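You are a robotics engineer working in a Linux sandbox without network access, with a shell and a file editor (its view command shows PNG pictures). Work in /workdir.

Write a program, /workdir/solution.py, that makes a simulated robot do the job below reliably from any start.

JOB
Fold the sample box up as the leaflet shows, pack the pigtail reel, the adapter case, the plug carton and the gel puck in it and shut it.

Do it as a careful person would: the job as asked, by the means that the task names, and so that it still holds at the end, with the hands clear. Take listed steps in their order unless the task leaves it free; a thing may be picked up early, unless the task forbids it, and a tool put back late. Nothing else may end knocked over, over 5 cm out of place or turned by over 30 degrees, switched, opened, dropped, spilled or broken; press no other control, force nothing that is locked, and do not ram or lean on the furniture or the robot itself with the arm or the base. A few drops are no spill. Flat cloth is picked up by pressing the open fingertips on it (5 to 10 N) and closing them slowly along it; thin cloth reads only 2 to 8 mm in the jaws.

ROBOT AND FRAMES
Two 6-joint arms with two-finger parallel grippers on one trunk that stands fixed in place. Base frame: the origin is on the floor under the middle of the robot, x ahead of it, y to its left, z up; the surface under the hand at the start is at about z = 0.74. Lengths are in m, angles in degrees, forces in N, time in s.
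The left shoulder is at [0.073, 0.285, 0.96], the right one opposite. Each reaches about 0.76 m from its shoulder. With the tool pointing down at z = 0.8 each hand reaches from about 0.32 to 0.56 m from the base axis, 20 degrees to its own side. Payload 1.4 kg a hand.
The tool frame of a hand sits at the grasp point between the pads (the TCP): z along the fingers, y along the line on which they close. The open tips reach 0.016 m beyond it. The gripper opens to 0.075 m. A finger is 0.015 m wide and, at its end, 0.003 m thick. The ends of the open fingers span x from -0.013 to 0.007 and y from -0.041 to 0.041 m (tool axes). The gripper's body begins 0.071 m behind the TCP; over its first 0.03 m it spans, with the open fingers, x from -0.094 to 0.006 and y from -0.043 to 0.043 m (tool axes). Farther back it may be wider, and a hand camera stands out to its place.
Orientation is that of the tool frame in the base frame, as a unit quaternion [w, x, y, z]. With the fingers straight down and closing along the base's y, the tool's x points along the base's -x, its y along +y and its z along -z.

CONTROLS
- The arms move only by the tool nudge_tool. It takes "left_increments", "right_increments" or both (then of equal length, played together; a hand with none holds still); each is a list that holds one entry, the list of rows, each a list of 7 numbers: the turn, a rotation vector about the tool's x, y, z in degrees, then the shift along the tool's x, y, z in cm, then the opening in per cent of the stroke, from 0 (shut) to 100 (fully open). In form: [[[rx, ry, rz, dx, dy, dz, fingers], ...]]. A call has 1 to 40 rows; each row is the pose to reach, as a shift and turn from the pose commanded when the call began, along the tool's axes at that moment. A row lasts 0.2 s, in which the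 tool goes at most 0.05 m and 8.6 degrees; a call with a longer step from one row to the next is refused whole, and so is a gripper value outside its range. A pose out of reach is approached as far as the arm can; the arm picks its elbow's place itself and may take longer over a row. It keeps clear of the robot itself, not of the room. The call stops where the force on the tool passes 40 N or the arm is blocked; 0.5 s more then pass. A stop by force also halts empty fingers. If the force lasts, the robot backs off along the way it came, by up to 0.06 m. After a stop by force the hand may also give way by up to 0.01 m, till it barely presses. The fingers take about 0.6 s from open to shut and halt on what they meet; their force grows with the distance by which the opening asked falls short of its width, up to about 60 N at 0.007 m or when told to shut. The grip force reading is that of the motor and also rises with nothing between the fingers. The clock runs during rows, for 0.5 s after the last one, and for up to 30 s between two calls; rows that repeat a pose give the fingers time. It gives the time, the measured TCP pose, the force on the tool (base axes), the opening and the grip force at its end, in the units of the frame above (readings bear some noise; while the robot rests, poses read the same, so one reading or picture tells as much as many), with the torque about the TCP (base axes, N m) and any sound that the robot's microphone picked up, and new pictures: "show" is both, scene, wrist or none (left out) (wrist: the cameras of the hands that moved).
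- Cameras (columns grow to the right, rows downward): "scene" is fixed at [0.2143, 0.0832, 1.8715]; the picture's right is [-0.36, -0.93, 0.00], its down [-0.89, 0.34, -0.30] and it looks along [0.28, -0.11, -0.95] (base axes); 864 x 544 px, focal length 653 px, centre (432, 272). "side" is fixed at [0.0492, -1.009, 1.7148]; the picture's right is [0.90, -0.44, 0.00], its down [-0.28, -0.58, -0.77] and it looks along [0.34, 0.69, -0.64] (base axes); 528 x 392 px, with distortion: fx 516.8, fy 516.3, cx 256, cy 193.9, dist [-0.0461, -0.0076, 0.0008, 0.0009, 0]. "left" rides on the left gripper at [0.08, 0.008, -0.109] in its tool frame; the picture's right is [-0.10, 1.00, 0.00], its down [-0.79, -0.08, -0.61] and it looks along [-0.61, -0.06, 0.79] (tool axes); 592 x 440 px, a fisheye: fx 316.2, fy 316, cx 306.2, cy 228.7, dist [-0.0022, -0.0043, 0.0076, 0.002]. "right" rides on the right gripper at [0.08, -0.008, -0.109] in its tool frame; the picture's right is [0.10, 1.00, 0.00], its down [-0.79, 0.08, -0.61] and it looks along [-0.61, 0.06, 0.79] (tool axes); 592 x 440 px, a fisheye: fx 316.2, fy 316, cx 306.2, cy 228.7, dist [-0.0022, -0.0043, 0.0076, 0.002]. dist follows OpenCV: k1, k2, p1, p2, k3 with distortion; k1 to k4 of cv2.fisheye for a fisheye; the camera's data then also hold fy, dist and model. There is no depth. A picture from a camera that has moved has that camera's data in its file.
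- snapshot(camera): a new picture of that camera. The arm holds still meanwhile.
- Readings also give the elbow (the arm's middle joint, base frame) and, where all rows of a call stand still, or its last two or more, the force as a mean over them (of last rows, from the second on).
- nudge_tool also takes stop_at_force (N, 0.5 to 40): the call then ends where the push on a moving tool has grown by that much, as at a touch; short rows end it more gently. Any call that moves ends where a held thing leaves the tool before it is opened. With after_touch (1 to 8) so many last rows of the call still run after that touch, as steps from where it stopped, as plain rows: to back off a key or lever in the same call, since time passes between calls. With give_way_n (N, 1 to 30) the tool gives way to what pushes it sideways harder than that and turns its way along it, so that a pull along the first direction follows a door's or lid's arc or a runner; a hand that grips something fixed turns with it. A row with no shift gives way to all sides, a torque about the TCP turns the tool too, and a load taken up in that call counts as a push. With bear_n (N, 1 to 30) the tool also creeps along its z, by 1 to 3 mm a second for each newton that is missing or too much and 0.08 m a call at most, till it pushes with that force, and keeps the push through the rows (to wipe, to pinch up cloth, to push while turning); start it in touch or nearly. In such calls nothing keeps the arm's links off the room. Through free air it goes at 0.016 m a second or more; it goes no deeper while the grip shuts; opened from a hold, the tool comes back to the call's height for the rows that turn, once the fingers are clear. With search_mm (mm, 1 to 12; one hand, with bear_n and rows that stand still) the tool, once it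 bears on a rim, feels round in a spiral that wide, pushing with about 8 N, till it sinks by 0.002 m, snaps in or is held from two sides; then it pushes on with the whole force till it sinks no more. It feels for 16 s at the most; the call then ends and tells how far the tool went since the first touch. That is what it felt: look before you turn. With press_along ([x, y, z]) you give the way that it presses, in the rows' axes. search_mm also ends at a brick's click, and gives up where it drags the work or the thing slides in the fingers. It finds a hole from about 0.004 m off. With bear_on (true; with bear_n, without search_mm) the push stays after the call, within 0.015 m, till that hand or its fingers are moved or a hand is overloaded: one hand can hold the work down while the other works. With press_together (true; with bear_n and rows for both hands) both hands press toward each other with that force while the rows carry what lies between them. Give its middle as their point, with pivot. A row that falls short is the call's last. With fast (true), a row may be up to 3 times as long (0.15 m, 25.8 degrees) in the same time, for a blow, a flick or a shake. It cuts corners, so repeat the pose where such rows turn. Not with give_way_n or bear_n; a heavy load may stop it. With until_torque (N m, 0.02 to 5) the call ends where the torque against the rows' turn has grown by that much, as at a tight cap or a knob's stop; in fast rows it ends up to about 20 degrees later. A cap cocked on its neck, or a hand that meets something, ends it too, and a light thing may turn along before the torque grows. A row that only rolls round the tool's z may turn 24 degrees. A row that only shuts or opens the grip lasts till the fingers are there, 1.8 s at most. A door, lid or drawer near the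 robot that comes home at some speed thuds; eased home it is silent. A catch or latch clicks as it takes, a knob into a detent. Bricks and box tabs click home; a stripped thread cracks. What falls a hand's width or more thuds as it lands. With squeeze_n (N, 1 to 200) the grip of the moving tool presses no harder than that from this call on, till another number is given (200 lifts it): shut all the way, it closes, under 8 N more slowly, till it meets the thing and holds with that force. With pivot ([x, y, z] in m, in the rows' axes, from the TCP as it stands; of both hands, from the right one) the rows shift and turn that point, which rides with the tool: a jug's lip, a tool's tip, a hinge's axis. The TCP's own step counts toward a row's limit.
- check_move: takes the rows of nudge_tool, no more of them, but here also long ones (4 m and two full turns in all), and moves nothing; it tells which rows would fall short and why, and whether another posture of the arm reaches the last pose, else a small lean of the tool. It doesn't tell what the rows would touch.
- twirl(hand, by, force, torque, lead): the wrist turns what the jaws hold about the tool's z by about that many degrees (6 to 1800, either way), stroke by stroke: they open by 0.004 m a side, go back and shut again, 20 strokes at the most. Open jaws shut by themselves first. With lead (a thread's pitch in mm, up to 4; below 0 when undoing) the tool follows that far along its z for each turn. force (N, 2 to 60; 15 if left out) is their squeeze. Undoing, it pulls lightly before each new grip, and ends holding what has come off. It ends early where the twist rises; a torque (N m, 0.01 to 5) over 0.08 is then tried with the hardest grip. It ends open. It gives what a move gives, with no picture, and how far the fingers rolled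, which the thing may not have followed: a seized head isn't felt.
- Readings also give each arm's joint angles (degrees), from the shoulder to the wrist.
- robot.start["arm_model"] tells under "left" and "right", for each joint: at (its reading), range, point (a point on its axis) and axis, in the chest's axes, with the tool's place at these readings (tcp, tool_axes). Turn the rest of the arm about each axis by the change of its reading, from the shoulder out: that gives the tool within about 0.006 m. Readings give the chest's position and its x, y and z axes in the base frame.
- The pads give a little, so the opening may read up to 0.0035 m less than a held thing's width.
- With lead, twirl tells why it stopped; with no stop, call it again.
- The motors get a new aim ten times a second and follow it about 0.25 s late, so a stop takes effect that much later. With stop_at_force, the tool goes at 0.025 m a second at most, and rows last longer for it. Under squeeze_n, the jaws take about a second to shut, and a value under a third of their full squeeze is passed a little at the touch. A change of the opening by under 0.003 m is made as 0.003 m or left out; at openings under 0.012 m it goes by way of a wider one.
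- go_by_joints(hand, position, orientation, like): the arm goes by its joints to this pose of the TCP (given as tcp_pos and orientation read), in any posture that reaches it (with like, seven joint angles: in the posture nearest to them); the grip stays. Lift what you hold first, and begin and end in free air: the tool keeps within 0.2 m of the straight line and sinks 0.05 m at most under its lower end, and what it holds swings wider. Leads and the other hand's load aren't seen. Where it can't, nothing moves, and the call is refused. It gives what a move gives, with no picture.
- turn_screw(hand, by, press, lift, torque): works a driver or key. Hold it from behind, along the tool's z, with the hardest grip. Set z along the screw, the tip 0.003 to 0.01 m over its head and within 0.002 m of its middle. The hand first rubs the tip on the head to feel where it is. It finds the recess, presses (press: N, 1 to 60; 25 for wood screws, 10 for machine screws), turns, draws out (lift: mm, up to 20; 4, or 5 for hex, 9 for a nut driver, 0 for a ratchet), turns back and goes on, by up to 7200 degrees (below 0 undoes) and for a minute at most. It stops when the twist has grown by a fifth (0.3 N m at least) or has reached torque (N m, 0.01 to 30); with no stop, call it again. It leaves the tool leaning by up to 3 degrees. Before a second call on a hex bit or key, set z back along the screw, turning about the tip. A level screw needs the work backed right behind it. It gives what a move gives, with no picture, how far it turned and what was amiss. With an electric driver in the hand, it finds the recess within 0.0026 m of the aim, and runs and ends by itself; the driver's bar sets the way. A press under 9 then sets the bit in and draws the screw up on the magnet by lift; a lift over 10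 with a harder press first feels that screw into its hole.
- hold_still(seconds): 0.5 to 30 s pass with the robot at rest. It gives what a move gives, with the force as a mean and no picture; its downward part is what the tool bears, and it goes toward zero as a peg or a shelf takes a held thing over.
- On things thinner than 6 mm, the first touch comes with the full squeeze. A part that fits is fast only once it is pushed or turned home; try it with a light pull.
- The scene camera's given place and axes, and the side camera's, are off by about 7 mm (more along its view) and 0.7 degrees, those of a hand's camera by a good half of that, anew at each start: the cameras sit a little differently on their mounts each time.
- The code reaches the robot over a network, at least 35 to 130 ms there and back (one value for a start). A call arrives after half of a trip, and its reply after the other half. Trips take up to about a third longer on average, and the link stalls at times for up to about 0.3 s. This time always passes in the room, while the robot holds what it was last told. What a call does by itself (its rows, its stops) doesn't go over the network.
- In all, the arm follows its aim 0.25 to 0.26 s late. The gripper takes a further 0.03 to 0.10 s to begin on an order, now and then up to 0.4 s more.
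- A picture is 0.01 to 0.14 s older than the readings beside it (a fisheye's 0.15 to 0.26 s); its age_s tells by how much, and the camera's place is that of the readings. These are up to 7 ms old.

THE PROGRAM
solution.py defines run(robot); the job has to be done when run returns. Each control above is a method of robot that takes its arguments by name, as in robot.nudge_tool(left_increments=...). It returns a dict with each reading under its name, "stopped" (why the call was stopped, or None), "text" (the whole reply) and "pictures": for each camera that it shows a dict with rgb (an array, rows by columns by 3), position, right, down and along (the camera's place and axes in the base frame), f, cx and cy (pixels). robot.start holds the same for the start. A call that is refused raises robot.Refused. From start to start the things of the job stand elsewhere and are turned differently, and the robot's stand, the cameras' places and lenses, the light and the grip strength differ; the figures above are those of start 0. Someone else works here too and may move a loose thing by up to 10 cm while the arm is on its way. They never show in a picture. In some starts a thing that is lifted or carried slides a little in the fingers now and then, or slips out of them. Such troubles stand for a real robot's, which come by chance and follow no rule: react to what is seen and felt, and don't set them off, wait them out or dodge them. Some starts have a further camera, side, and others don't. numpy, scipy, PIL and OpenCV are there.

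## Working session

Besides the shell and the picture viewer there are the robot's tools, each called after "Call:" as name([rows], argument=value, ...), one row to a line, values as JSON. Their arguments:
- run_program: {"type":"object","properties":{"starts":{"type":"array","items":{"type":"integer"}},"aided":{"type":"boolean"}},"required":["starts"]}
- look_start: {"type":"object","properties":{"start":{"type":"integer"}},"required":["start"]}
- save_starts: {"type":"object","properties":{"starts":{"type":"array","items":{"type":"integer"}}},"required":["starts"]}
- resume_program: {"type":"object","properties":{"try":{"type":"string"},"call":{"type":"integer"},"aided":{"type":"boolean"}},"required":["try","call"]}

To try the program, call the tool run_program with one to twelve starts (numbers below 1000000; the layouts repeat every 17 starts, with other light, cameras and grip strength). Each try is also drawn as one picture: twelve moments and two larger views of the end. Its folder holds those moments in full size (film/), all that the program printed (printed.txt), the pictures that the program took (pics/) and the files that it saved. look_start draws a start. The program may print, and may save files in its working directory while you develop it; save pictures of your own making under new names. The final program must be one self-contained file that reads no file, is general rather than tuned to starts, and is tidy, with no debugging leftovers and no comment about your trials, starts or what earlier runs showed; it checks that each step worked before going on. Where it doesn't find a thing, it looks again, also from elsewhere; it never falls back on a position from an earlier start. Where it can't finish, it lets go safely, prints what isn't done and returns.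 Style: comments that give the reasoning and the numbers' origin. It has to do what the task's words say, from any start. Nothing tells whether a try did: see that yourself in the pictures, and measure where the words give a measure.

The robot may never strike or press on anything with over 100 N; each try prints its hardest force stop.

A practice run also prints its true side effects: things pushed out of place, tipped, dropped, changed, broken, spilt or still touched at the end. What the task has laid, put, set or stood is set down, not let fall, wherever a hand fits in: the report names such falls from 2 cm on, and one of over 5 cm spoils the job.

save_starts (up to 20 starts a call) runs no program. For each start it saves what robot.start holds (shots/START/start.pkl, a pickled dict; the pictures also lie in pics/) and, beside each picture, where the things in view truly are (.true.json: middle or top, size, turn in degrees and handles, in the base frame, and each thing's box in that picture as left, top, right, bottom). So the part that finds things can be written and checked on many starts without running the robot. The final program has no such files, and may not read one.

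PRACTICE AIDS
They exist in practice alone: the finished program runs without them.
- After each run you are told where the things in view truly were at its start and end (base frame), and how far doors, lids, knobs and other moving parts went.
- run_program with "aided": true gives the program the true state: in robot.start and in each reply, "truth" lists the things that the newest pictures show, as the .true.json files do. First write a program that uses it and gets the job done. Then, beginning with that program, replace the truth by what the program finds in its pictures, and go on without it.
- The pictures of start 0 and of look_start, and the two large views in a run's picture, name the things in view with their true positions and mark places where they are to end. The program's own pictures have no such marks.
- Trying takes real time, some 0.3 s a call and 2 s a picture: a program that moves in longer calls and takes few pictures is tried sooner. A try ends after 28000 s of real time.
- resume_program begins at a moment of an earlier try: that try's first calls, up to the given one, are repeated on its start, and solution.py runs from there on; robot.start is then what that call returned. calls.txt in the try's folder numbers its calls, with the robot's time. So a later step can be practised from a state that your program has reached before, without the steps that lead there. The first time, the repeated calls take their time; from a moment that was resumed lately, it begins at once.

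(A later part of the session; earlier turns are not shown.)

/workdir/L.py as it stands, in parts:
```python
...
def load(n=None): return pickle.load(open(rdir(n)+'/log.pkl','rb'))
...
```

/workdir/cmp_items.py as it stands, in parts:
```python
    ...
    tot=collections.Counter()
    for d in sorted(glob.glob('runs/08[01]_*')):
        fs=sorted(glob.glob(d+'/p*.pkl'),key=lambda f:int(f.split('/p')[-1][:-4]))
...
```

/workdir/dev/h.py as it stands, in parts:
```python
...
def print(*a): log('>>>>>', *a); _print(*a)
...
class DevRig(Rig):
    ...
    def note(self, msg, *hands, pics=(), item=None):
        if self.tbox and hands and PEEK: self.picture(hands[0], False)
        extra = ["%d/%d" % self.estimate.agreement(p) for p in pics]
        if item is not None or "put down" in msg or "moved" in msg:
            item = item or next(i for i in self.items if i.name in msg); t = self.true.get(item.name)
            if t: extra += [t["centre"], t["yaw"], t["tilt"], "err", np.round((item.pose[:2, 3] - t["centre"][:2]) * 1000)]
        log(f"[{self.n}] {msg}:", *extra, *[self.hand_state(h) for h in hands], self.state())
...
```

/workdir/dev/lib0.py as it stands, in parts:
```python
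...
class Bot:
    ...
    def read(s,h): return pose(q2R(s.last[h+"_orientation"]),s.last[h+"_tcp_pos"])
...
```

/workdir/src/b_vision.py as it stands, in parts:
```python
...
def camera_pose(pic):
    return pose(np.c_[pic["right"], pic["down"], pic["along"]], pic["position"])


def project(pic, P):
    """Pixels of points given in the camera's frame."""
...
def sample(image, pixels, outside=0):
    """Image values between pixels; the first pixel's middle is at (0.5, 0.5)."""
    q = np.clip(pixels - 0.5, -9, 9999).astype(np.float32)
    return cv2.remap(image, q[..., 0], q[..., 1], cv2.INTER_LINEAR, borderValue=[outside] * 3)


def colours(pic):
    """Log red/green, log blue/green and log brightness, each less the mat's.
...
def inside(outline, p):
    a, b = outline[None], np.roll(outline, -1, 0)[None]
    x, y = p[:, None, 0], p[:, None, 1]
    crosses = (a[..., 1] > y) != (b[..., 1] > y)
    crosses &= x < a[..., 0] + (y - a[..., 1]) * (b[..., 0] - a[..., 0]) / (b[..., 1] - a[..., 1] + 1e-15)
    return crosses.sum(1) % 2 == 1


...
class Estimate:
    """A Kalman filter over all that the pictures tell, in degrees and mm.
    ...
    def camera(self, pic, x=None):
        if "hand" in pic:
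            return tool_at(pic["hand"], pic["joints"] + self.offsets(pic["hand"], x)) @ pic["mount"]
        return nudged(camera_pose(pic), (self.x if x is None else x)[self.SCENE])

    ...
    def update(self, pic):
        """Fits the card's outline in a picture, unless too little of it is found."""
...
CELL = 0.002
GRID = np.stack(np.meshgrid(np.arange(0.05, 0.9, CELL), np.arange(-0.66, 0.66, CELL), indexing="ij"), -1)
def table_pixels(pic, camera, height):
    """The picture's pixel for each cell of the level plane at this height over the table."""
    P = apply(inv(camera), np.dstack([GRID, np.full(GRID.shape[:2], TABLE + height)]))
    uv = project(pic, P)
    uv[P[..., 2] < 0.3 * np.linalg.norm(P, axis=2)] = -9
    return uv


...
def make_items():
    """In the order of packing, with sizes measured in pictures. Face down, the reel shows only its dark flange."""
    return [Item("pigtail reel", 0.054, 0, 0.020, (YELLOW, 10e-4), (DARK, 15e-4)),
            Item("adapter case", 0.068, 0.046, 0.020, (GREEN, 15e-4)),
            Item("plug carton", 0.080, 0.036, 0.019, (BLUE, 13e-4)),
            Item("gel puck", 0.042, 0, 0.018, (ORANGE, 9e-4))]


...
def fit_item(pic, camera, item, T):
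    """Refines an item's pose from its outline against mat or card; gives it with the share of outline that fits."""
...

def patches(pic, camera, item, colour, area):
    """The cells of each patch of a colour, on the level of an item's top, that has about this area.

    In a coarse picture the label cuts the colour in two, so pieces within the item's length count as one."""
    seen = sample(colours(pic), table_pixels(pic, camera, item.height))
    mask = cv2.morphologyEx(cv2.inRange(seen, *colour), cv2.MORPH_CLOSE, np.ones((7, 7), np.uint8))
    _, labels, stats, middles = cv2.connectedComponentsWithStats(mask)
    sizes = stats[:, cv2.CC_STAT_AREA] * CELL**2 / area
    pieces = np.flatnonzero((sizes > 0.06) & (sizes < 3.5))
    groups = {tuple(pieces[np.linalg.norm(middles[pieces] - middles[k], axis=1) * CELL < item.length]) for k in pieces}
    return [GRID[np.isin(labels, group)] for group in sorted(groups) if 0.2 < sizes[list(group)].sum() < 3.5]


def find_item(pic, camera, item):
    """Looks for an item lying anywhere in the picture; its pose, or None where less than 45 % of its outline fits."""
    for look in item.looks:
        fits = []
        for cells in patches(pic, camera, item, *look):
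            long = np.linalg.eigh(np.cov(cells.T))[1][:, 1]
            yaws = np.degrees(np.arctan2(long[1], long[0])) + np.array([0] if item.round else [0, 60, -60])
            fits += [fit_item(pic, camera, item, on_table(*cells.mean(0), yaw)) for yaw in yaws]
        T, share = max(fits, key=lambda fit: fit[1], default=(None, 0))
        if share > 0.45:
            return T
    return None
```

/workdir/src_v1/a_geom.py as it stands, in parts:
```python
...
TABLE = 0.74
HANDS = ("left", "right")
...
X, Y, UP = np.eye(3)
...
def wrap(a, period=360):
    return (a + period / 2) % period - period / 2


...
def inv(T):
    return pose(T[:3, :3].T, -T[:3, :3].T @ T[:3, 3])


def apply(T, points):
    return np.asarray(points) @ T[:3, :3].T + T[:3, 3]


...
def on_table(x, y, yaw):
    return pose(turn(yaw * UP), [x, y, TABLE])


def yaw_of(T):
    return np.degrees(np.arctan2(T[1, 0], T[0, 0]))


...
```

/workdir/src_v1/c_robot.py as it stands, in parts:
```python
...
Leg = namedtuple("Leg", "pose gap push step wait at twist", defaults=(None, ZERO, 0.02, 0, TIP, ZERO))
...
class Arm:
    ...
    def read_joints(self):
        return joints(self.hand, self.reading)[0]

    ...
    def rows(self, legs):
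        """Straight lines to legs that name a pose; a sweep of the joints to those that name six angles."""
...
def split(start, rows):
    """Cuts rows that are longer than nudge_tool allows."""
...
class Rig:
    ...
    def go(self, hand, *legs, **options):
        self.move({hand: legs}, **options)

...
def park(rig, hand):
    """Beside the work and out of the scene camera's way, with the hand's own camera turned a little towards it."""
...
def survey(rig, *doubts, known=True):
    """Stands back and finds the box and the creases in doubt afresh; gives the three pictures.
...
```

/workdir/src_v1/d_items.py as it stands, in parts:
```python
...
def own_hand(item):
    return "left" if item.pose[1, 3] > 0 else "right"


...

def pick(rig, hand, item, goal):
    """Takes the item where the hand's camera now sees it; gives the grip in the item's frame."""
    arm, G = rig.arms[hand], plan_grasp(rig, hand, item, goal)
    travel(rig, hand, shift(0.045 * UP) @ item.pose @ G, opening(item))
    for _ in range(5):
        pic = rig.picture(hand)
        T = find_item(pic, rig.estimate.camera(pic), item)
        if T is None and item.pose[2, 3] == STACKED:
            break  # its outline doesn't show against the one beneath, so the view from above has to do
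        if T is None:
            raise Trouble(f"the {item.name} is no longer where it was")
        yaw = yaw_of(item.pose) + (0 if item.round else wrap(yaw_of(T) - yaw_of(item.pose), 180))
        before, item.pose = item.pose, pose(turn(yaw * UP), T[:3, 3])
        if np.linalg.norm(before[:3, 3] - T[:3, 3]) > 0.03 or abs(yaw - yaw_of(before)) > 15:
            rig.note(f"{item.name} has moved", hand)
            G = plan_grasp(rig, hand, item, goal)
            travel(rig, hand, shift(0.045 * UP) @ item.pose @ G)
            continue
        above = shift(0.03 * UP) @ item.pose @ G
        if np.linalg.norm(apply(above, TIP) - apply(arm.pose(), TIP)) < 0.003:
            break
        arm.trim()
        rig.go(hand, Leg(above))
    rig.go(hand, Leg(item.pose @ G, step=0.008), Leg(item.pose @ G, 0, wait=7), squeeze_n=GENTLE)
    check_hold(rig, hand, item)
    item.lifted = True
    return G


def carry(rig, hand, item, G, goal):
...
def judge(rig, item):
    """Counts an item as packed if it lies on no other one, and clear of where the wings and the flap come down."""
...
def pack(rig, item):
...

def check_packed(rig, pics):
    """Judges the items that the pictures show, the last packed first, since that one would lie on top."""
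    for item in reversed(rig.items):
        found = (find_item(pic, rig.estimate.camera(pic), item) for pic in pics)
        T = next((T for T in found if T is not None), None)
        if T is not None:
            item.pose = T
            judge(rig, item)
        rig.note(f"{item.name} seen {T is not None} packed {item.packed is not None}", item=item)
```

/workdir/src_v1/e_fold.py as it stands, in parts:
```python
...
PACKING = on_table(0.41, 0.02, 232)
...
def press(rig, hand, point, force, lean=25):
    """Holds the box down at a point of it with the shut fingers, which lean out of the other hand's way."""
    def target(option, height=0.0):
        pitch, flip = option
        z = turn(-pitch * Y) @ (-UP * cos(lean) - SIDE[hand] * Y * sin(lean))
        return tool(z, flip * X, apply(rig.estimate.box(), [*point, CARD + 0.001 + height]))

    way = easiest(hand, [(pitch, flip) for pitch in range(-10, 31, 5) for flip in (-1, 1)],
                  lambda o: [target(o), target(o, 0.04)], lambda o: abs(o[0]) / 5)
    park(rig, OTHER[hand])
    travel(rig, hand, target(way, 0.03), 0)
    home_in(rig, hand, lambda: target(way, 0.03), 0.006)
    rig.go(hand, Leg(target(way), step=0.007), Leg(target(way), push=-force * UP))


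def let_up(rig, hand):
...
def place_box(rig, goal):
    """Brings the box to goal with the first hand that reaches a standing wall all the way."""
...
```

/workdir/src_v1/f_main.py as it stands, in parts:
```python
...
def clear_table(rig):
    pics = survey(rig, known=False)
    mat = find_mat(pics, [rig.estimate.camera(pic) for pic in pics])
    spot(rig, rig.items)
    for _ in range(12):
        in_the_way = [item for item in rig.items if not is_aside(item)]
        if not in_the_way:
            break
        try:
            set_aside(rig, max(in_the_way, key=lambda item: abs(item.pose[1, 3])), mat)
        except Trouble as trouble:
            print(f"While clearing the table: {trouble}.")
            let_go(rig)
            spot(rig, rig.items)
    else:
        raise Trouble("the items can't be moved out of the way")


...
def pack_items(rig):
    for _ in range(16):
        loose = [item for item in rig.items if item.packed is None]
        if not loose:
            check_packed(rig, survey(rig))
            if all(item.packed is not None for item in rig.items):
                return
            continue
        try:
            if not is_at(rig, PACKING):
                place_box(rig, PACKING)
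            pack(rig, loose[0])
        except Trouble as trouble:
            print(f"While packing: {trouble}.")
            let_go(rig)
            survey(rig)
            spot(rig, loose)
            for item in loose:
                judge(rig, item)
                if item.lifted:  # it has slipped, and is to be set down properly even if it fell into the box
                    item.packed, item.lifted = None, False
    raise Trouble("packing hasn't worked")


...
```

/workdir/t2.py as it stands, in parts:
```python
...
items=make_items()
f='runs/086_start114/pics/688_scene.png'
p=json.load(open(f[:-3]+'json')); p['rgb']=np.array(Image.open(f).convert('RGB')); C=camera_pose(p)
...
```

View /workdir/pics/m.png

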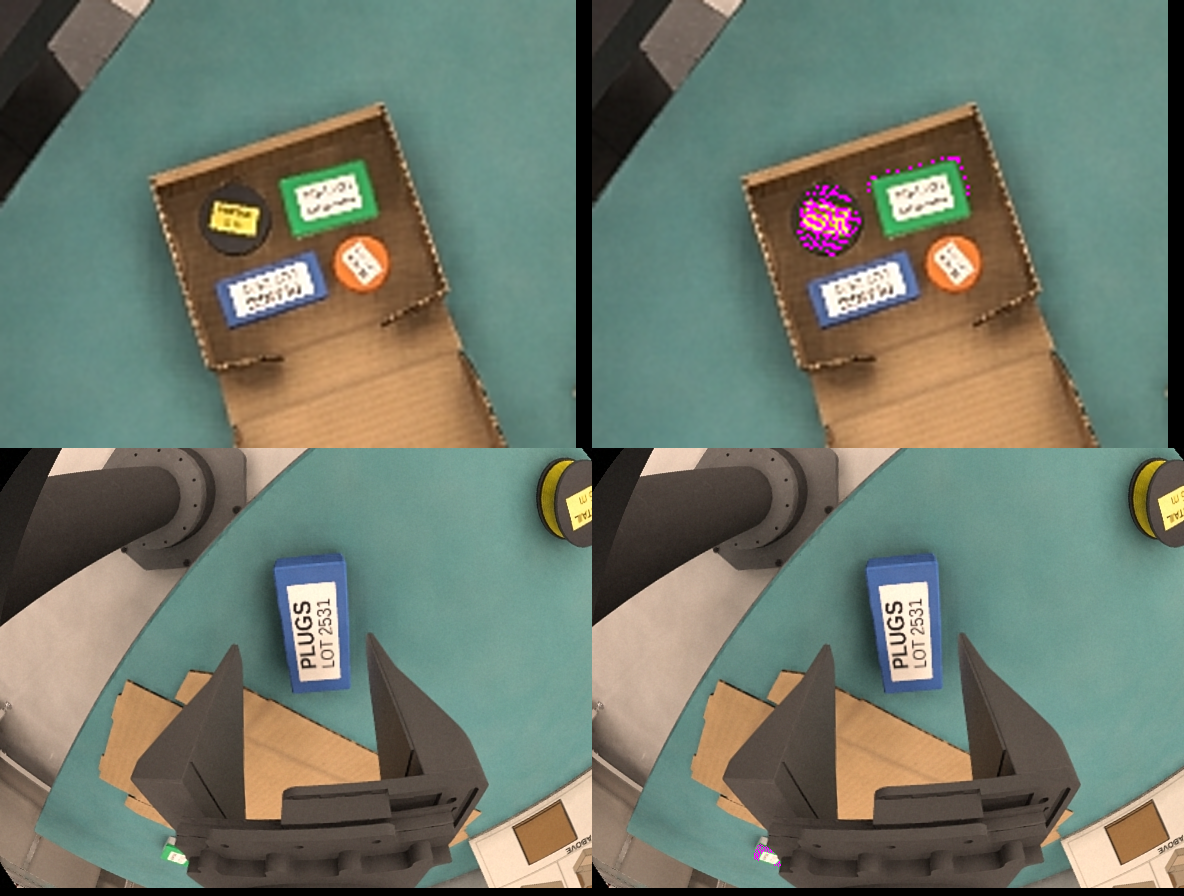

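```bash
cd /workdir && cat > t3.py <<'E'
exec(open('L.py').read())
items=make_items(); rows=[]
def cands(p,C,it):
    out=[]
    for li,look in enumerate(it.looks):
        for cells in patches(p,C,it,*look):
            px=project(p,apply(inv(C),np.c_[cells,np.full(len(cells),TABLE+it.height)]))
            long = np.linalg.eigh(np.cov(cells.T))[1][:, 1]
            for y in np.degrees(np.arctan2(long[1], long[0])) + np.array([0] if it.round else [0, 60, -60]):
                T,s=fit_item(p,C,it,on_table(*cells.mean(0),y))
                if s>0.45:
                    hull=cv2.convexHull(np.float32(project(p,apply(inv(C)@T,it.corners))))[:,0]
                    out.append((li,T,s,inside(hull,px).mean(),len(cells)*CELL**2/look[1]))
    return out
part=int(sys.argv[1])
for d in sorted(glob.glob('runs/08[01]_*'))[part::2]:
    fs=sorted(glob.glob(d+'/p*.pkl'),key=lambda f:int(f.split('/p')[-1][:-4]))
    for k,f in enumerate(fs):
        p,e,true,tbox=pickle.load(open(f,'rb'))
        E=Estimate();E.__dict__.update(e);C=E.camera(p)
        for it in items:
            t=(true or {}).get(it.name)
            if not t or t['centre'][2]>0.757: continue
            dist=np.linalg.norm(C[:3,3]-t['centre'])
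            if 'hand' in p and dist>0.24 and k%9: continue
            for li,T,s,cov,size in cands(p,C,it):
                rows.append((f,it.name,'hand' in p,dist,li,np.linalg.norm(T[:2,3]-t['centre'][:2]),0 if it.round else abs(wrap(yaw_of(T)-t['yaw'],180)),s,cov,size))
    pickle.dump(rows,open(f'cov{part}.pkl','wb'))
if part==0:
    f='runs/086_start114/pics/688_scene.png'
    p=json.load(open(f[:-3]+'json')); p['rgb']=np.array(Image.open(f).convert('RGB'))
    print([(c[0],c[1][:2,3],*np.round(c[2:],2)) for c in cands(p,camera_pose(p),items[0])])
E
(OMP_NUM_THREADS=1 timeout 520 python3 t3.py 1 > c1.txt 2>&1 &); OMP_NUM_THREADS=1 timeout 520 python3 t3.py 0; sleep 15; cat c1.txt; python3 - <<'E'
import pickle,numpy as np
np.set_printoptions(precision=2,suppress=True)
R=pickle.load(open('/workdir/cov0.pkl','rb'))+pickle.load(open('/workdir/cov1.pkl','rb'))
for n in sorted({r[1] for r in R}):
  for kind,f in (('scene',lambda r:not r[2]),('near',lambda r:r[2] and r[3]<.24),('far',lambda r:r[2] and r[3]>=.24)):
    for li in (0,1):
      A=[r for r in R if r[1]==n and f(r) and r[4]==li]
      ok=[r[8] for r in A if r[5]<.02 and r[6]<12]; bad=[r[8] for r in A if not(r[5]<.02 and r[6]<12)]
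      if A: print(n,kind,li,len(ok),np.percentile(ok,[0,1,5,50]) if ok else '', '| bad',len(bad),np.percentile(bad,[0,25,50,75,100]) if bad else '')
E
```

```text
[(0, array([0.334, 0.018]), np.float64(0.59), np.float64(0.96), np.float64(1.11)), (0, array([0.402, 0.083]), np.float64(0.64), np.float64(0.26), np.float64(0.23)), (1, array([0.338, 0.02 ]), np.float64(0.48), np.float64(0.94), np.float64(0.45))]
adapter case scene 0 117 [0.87 0.88 0.91 0.99] | bad 7 [0.62 0.73 0.84 0.86 0.87]
adapter case near 0 139 [0.91 0.92 0.94 0.98] | bad 20 [0.78 0.8  0.89 0.97 1.  ]
adapter case far 0 45 [0.85 0.88 0.93 0.98] | bad 63 [0.82 0.94 0.97 0.99 1.  ]
gel puck scene 0 53 [0.72 0.78 0.85 0.95] | bad 0 
gel puck near 0 115 [0.93 0.94 0.94 0.98] | bad 4 [0.98 1.   1.   1.   1.  ]
gel puck far 0 40 [0.72 0.79 0.93 0.98] | bad 17 [0.89 0.95 1.   1.   1.  ]
pigtail reel scene 0 90 [1. 1. 1. 1.] | bad 0 
pigtail reel scene 1 55 [0.7  0.7  0.75 1.  ] | bad 0 
pigtail reel near 0 164 [0.98 0.99 1.   1.  ] | bad 6 [0.99 1.   1.   1.   1.  ]
pigtail reel near 1 141 [0.55 0.6  0.65 0.92] | bad 20 [0.89 0.98 1.   1.   1.  ]
pigtail reel far 0 16 [0.97 0.97 0.98 1.  ] | bad 10 [0.98 0.98 0.99 0.99 1.  ]
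pigtail reel far 1 11 [0.99 0.99 1.   1.  ] | bad 3 [0.53 0.59 0.65 0.82 1.  ]
plug carton scene 0 127 [0.87 0.96 0.98 1.  ] | bad 8 [0.68 0.78 0.79 0.79 0.8 ]
plug carton near 0 125 [0.89 0.92 0.94 1.  ] | bad 24 [0.82 0.91 0.98 0.99 1.  ]
plug carton far 0 32 [0.96 0.96 0.97 1.  ] | bad 29 [0.73 0.98 0.99 1.   1.  ]
```

```bash
cd /workdir && python3 - <<'E'
s=open('src/b_vision.py').read()
old=s[s.index('def patches(pic, camera, item, colour, area):'):]
new='''def patches(pic, camera, item, colour, area):
    """The cells and pixels of each patch of a colour, on the level of an item's top, that has about this area.

    In a coarse picture the label cuts the colour in two, so pieces within the item's length count as one."""
    pixels = table_pixels(pic, camera, item.height)
    mask = cv2.inRange(sample(colours(pic), pixels), *colour)
    mask = cv2.morphologyEx(mask, cv2.MORPH_CLOSE, np.ones((7, 7), np.uint8))
    _, labels, stats, middles = cv2.connectedComponentsWithStats(mask)
    sizes = stats[:, cv2.CC_STAT_AREA] * CELL**2 / area
    pieces = np.flatnonzero((sizes > 0.06) & (sizes < 3.5))
    groups = {tuple(pieces[np.linalg.norm(middles[pieces] - middles[k], axis=1) * CELL < item.length]) for k in pieces}
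    masks = [np.isin(labels, group) for group in sorted(groups) if 0.2 < sizes[list(group)].sum() < 3.5]
    return [(GRID[mask], pixels[mask]) for mask in masks]


def find_item(pic, camera, item):
    """Looks for an item lying anywhere in the picture; its pose, or None where less than 45 % of its outline fits.

    That outline has to enclose most of the patch, since the blurred edge of green on brown looks yellow, too."""
    def encloses(T, pixels):
        hull = cv2.convexHull(np.float32(project(pic, apply(inv(camera) @ T, item.corners))))[:, 0]
        return inside(hull, pixels).mean() > 0.6

    for look in item.looks:
        fits = []
        for cells, pixels in patches(pic, camera, item, *look):
            long = np.linalg.eigh(np.cov(cells.T))[1][:, 1]
            yaws = np.degrees(np.arctan2(long[1], long[0])) + np.array([0] if item.round else [0, 60, -60])
            trials = [fit_item(pic, camera, item, on_table(*cells.mean(0), yaw)) for yaw in yaws]
            fits += [(T, share) for T, share in trials if share > 0.45 and encloses(T, pixels)]
        if fits:
            return max(fits, key=lambda fit: fit[1])[0]
    return None
'''
s=s.replace(old,new); open('src/b_vision.py','w').write(s)

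s=open('src/d_items.py').read()
s=s.replace('''def pick(rig, hand, item, goal):
    """Takes the item where the hand's camera now sees it; gives the grip in the item's frame."""''','''def hover(rig, hand, item, goal):
    """Brings the open hand over the item as its camera now sees it; gives the grip in the item's frame."""''')
s=s.replace('''        rig.go(hand, Leg(above))
    rig.go(hand, Leg(item.pose @ G, step=0.008)''','''        rig.go(hand, Leg(above))
    return G


def pick(rig, hand, item, goal):
    G = hover(rig, hand, item, goal)
    rig.go(hand, Leg(item.pose @ G, step=0.008)''')
old=s[s.index('def check_packed(rig, pics):'):]
new='''def all_packed(rig):
    """Judges the items that the pictures show, the last packed first, since that one would lie on top.

    A fit from afar may be wrong, so where it raises a doubt, a hand takes a close look."""
    pics = survey(rig)
    for item in reversed(rig.items):
        found = (find_item(pic, rig.estimate.camera(pic), item) for pic in pics)
        T = next((T for T in found if T is not None), None)
        if T is not None:
            item.pose = T
            judge(rig, item)
        rig.note(f"{item.name} seen {T is not None} packed {item.packed is not None}", item=item)
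        if item.packed is None:
            hand = own_hand(item)
            hover(rig, hand, item, lambda G: item.pose)
            judge(rig, item)
            rig.note(f"{item.name} from close by packed {item.packed is not None}", item=item)
            park(rig, hand)
    return all(item.packed is not None for item in rig.items)
'''
s=s.replace(old,new); open('src/d_items.py','w').write(s)

s=open('src/f_main.py').read()
old=s[s.index('        if not loose:\n'):s.index('        except Trouble as trouble:\n            print(f"While packing')]
new='''        try:
            if loose:
                place_box(rig, PACKING)
                pack(rig, loose[0])
            elif all_packed(rig):
                return
'''
s=s.replace(old,new); open('src/f_main.py','w').write(s)

s=open('src/e_fold.py').read()
s=s.replace('''    rig.go(hand, Leg(target(way), step=0.007), Leg(target(way), push=-force * UP))
''','''    rig.go(hand, Leg(target(way), step=0.007), Leg(target(way), push=-force * UP))
    rig.note(f"pressing {force} {way}", hand)
''')
open('src/e_fold.py','w').write(s)
E
cat > dev/fz.py <<'E'
_call0 = DevRig.call
def _call(self, control, **a):
    r = _call0(self, control, **a)
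    if "time" in r:
        for h in HANDS:
            f = np.array(r[h + "_contact_force"]); A = self.arms[h]
            if np.linalg.norm(f) > 26 or r.get("stopped") and "force" in r["stopped"]:
                log(f"[{self.n}] FORCE {h} read {np.round(f)} |{np.linalg.norm(f):.0f}| meant {np.round(A.push[:3])} q {np.round(A.read_joints())}", [s.name for s in traceback.extract_stack()[-6:-2]])
    return r
DevRig.call = _call
E
./mk fz; sed -n '/^def pack_items/,/^def lid_shut/p' src/f_main.py
```

```text
def pack_items(rig):
    for _ in range(16):
        loose = [item for item in rig.items if item.packed is None]
        try:
            if loose:
                place_box(rig, PACKING)
                pack(rig, loose[0])
            elif all_packed(rig):
                return
        except Trouble as trouble:
            print(f"While packing: {trouble}.")
            let_go(rig)
            survey(rig)
            spot(rig, loose)
            for item in loose:
                judge(rig, item)
                if item.lifted:  # it has slipped, and is to be set down properly even if it fell into the box
                    item.packed, item.lifted = None, False
    raise Trouble("packing hasn't worked")


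def lid_shut(rig):
```

Call:
run_program(starts=[115,116,118], aided=true)

```text
start 115: the program ran to its end; ended at 808 s after 592 calls; force stops 0; side effects: none; picture: runs/087_start115/film.png
truly, at the start (base frame, m): sample box middle [0.339, -0.072, 0.741], turned -90.0 degrees; pigtail reel middle [0.511, 0.26, 0.75], turned 164.0 degrees; sample box inside top [0.341, -0.072, 0.743], turned -90.0 degrees; adapter case middle [0.432, -0.279, 0.75], turned -165.0 degrees; plug carton middle [0.254, 0.15, 0.749], turned -80.0 degrees; gel puck middle [0.231, -0.272, 0.749], turned 55.0 degrees; sample box right side middle [0.339, -0.186, 0.741], turned to 0.0 degrees (shut 90.0, open 0.0); sample box right back ear middle [0.438, -0.186, 0.741], turned to 0.0 degrees (shut 90.0, open 0.0); sample box right front ear middle [0.237, -0.186, 0.741], turned to -0.0 degrees (shut 90.0, open 0.0); sample box left front ear middle [0.237, 0.042, 0.741], turned to -0.0 degrees (shut 90.0, open 0.0); sample box left side middle [0.339, 0.042, 0.741], turned to 0.0 degrees (shut 90.0, open 0.0); sample box right lid wing middle [0.535, -0.176, 0.741], turned to 0.0 degrees (shut 90.0, open 0.0); sample box back wall middle [0.438, -0.072, 0.741], turned to -0.0 degrees (shut 90.0, open 0.0); sample box front wall middle [0.24, -0.072, 0.741], turned to -0.0 degrees (shut 90.0, open 0.0); sample box wall top middle [0.214, -0.072, 0.741], turned to -0.0 degrees (shut 90.0, open 0.0); sample box inner wall middle [0.188, -0.072, 0.741], turned to 0.0 degrees (shut 90.0, open 0.0)
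truly, at the end (base frame, m): sample box middle [0.397, 0.012, 0.741], turned 178.0 degrees; pigtail reel middle [0.363, 0.426, 0.75], turned 156.0 degrees; sample box inside top [0.397, 0.011, 0.743], turned 178.0 degrees; adapter case middle [0.349, -0.426, 0.75], turned 180.0 degrees; plug carton middle [0.464, 0.434, 0.749], turned -1.0 degrees; gel puck middle [0.459, -0.424, 0.749], turned -14.0 degrees; sample box lid flap middle [0.387, -0.27, 0.742], turned to 0.5 degrees (shut 90.0, open 0.0); sample box inner wall middle [0.401, 0.146, 0.777], turned to -0.7 degrees (shut 90.0, open 0.0); sample box right lid wing middle [0.286, -0.18, 0.742], turned to 0.1 degrees (shut 90.0, open 0.0); sample box lid middle [0.39, -0.181, 0.742], turned to 0.0 degrees (shut 90.0, open 0.0); sample box wall top middle [0.401, 0.135, 0.754], turned to 52.9 degrees (shut 90.0, open 0.0); sample box right front ear middle [0.332, 0.092, 0.768], turned to 81.4 degrees (shut 90.0, open 0.0); sample box front wall middle [0.4, 0.111, 0.746], turned to 11.5 degrees (shut 90.0, open 0.0); sample box left lid wing middle [0.494, -0.187, 0.742], turned to 0.1 degrees (shut 90.0, open 0.0); sample box left front ear middle [0.465, 0.088, 0.767], turned to 81.2 degrees (shut 90.0, open 0.0); sample box right back ear middle [0.324, -0.062, 0.768], turned to 81.3 degrees (shut 90.0, open 0.0)
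truly, parts that move: sample box right side turns from 90 (shut) to 0 (open) degrees: 0 at the start, 0 to 142.1 on the way, 81 at the end; sample box right back ear turns from 90 (shut) to 0 (open) degrees: 0 at the start, -17.8 to 141.2 on the way, 81.3 at the end; sample box right front ear turns from 90 (shut) to 0 (open) degrees: -0 at the start, -16.7 to 141.1 on the way, 81.4 at the end; sample box left front ear turns from 90 (shut) to 0 (open) degrees: -0 at the start, -14.4 to 141.1 on the way, 81.2 at the end; sample box left side turns from 90 (shut) to 0 (open) degrees: 0 at the start, 0 to 141.3 on the way, 83.6 at the end; sample box right lid wing turns from 90 (shut) to 0 (open) degrees: 0 at the start, 0 to 0.1 on the way, 0.1 at the end; sample box back wall turns from 90 (shut) to 0 (open) degrees: -0 at the start, -2 to 2.2 on the way, 0 at the end; sample box front wall turns from 90 (shut) to 0 (open) degrees: -0 at the start, -1.2 to 91.2 on the way, 11.5 at the end
While rolling the front wall over: the box isn't as it was last seen.
While rolling the front wall over: the box isn't as it was last seen.
While rolling the front wall over: the two walls don't lie flat between the fingers.
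While creasing the front wall's top: the left hand hasn't got the card.
While rolling the front wall over: the box isn't as it was last seen.

start 116: the program ran to its end; ended at 1230 s after 857 calls; force stops 0; side effects: none; picture: runs/087_start116/film.png
truly, at the start (base frame, m): sample box middle [0.5, 0.054, 0.741], turned 88.0 degrees; pigtail reel middle [0.454, 0.324, 0.75], turned 90.0 degrees; sample box inside top [0.498, 0.054, 0.743], turned 88.0 degrees; adapter case middle [0.388, -0.256, 0.75], turned 51.0 degrees; plug carton middle [0.338, 0.27, 0.749], turned -139.0 degrees; gel puck middle [0.49, -0.141, 0.749], turned -25.0 degrees; sample box right lid wing middle [0.308, 0.165, 0.741], turned to 0.0 degrees (shut 90.0, open 0.0); sample box left lid wing middle [0.3, -0.043, 0.741], turned to 0.0 degrees (shut 90.0, open 0.0); sample box right back ear middle [0.406, 0.171, 0.741], turned to 0.0 degrees (shut 90.0, open 0.0); sample box left back ear middle [0.397, -0.057, 0.741], turned to 0.0 degrees (shut 90.0, open 0.0); sample box lid middle [0.307, 0.061, 0.741], turned to 0.0 degrees (shut 90.0, open 0.0); sample box back wall middle [0.401, 0.057, 0.741], turned to -0.0 degrees (shut 90.0, open 0.0); sample box right side middle [0.504, 0.168, 0.741], turned to 0.0 degrees (shut 90.0, open 0.0); sample box lid flap middle [0.217, 0.064, 0.741], turned to 0.0 degrees (shut 90.0, open 0.0); sample box left side middle [0.496, -0.06, 0.741], turned to 0.0 degrees (shut 90.0, open 0.0); sample box right front ear middle [0.606, 0.164, 0.741], turned to -0.0 degrees (shut 90.0, open 0.0)
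truly, at the end (base frame, m): sample box middle [0.44, 0.031, 0.741], turned -179.0 degrees; pigtail reel middle [0.399, 0.062, 0.753], turned 120.0 degrees; sample box inside top [0.44, 0.029, 0.743], turned -179.0 degrees; adapter case middle [0.471, 0.054, 0.753], turned 5.0 degrees; plug carton middle [0.409, -0.002, 0.752], turned 0.0 degrees; sample box right front ear middle [0.376, 0.103, 0.764], turned to 89.6 degrees (shut 90.0, open 0.0); sample box wall top middle [0.439, 0.104, 0.787], turned to 79.8 degrees (shut 90.0, open 0.0); sample box front wall middle [0.439, 0.107, 0.764], turned to 89.5 degrees (shut 90.0, open 0.0); sample box inner wall middle [0.439, 0.1, 0.766], turned to 99.2 degrees (shut 90.0, open 0.0); sample box lid flap middle [0.439, 0.096, 0.763], turned to 85.1 degrees (shut 90.0, open 0.0); sample box left front ear middle [0.502, 0.105, 0.764], turned to 89.6 degrees (shut 90.0, open 0.0); sample box right side middle [0.348, 0.029, 0.764], turned to 89.5 degrees (shut 90.0, open 0.0); sample box right back ear middle [0.375, -0.044, 0.764], turned to 89.4 degrees (shut 90.0, open 0.0); sample box right lid wing middle [0.352, 0.025, 0.767], turned to 87.6 degrees (shut 90.0, open 0.0); sample box lid middle [0.44, 0.024, 0.784], turned to 94.5 degrees (shut 90.0, open 0.0); sample box back wall middle [0.441, -0.047, 0.764], turned to 87.4 degrees (shut 90.0, open 0.0)
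truly, parts that move: sample box right lid wing turns from 90 (shut) to 0 (open) degrees: 0 at the start, -0.2 to 149.2 on the way, 87.6 at the end; sample box left lid wing turns from 90 (shut) to 0 (open) degrees: 0 at the start, -0.2 to 149.1 on the way, 87.6 at the end; sample box right back ear turns from 90 (shut) to 0 (open) degrees: 0 at the start, -21.9 to 141.3 on the way, 89.4 at the end; sample box left back ear turns from 90 (shut) to 0 (open) degrees: 0 at the start, -22.5 to 141.2 on the way, 89.3 at the end; sample box lid turns from 90 (shut) to 0 (open) degrees: 0 at the start, -1 to 94.5 on the way, 94.5 at the end; sample box back wall turns from 90 (shut) to 0 (open) degrees: -0 at the start, -5.2 to 90.6 on the way, 87.4 at the end; sample box right side turns from 90 (shut) to 0 (open) degrees: 0 at the start, 0 to 143.2 on the way, 89.5 at the end; sample box lid flap turns from 90 (shut) to 0 (open) degrees: 0 at the start, 0 to 108.4 on the way, 85.1 at the end
While clearing the table: stopped in row 11 (left hand): the held thing left the tool; the commanded pose is now the measured one.
While packing: stopped in row 15 (right hand): the held thing left the tool; the commanded pose is now the measured one.

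start 118: the program ran to its end; ended at 1041 s after 756 calls; force stops 0; side effects: none; picture: runs/087_start118/film.png
truly, at the start (base frame, m): sample box middle [0.437, 0.063, 0.741], turned -79.0 degrees; pigtail reel middle [0.584, 0.304, 0.75], turned -98.0 degrees; sample box inside top [0.438, 0.063, 0.743], turned -79.0 degrees; adapter case middle [0.445, -0.138, 0.75], turned 108.0 degrees; plug carton middle [0.314, 0.245, 0.749], turned 143.0 degrees; gel puck middle [0.682, -0.114, 0.749], turned 14.0 degrees; sample box right front ear middle [0.359, -0.069, 0.741], turned to -0.0 degrees (shut 90.0, open 0.0); sample box left front ear middle [0.315, 0.155, 0.741], turned to -0.0 degrees (shut 90.0, open 0.0); sample box left side middle [0.414, 0.175, 0.741], turned to 0.0 degrees (shut 90.0, open 0.0); sample box inner wall middle [0.289, 0.033, 0.741], turned to 0.0 degrees (shut 90.0, open 0.0); sample box wall top middle [0.314, 0.038, 0.741], turned to -0.0 degrees (shut 90.0, open 0.0); sample box right side middle [0.459, -0.049, 0.741], turned to 0.0 degrees (shut 90.0, open 0.0); sample box front wall middle [0.339, 0.043, 0.741], turned to -0.0 degrees (shut 90.0, open 0.0); sample box left back ear middle [0.511, 0.194, 0.741], turned to 0.0 degrees (shut 90.0, open 0.0); sample box back wall middle [0.534, 0.082, 0.741], turned to -0.0 degrees (shut 90.0, open 0.0); sample box right back ear middle [0.556, -0.03, 0.741], turned to 0.0 degrees (shut 90.0, open 0.0)
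truly, at the end (base frame, m): sample box middle [0.437, 0.053, 0.741], turned -177.0 degrees; pigtail reel middle [0.394, 0.078, 0.753], turned 23.0 degrees; sample box inside top [0.437, 0.052, 0.743], turned -177.0 degrees; adapter case middle [0.468, 0.076, 0.753], turned 4.0 degrees; plug carton middle [0.408, 0.012, 0.752], turned 3.0 degrees; gel puck middle [0.478, 0.021, 0.752], turned -58.0 degrees; sample box wall top middle [0.433, 0.127, 0.787], turned to 80.6 degrees (shut 90.0, open 0.0); sample box front wall middle [0.433, 0.13, 0.764], turned to 89.4 degrees (shut 90.0, open 0.0); sample box inner wall middle [0.433, 0.123, 0.765], turned to 98.3 degrees (shut 90.0, open 0.0); sample box lid flap middle [0.433, 0.118, 0.762], turned to 84.4 degrees (shut 90.0, open 0.0); sample box left front ear middle [0.496, 0.13, 0.764], turned to 89.6 degrees (shut 90.0, open 0.0); sample box right side middle [0.345, 0.048, 0.764], turned to 89.7 degrees (shut 90.0, open 0.0); sample box right lid wing middle [0.35, 0.043, 0.766], turned to 87.6 degrees (shut 90.0, open 0.0); sample box lid middle [0.437, 0.046, 0.783], turned to 95.3 degrees (shut 90.0, open 0.0); sample box right back ear middle [0.375, -0.024, 0.764], turned to 89.6 degrees (shut 90.0, open 0.0); sample box back wall middle [0.441, -0.024, 0.764], turned to 87.4 degrees (shut 90.0, open 0.0)
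truly, parts that move: sample box right front ear turns from 90 (shut) to 0 (open) degrees: -0 at the start, -11.5 to 141.3 on the way, 89.6 at the end; sample box left front ear turns from 90 (shut) to 0 (open) degrees: -0 at the start, -21.8 to 141.3 on the way, 89.6 at the end; sample box left side turns from 90 (shut) to 0 (open) degrees: 0 at the start, 0 to 143.9 on the way, 88.7 at the end; sample box inner wall turns from 90 (shut) to 0 (open) degrees: 0 at the start, 0 to 108.6 on the way, 98.3 at the end; sample box wall top turns from 90 (shut) to 0 (open) degrees: -0 at the start, -0.9 to 96.4 on the way, 80.6 at the end; sample box right side turns from 90 (shut) to 0 (open) degrees: 0 at the start, 0 to 140 on the way, 89.7 at the end; sample box front wall turns from 90 (shut) to 0 (open) degrees: -0 at the start, -0 to 92.1 on the way, 89.4 at the end; sample box left back ear turns from 90 (shut) to 0 (open) degrees: 0 at the start, -23.6 to 141.3 on the way, 89.7 at the end
```

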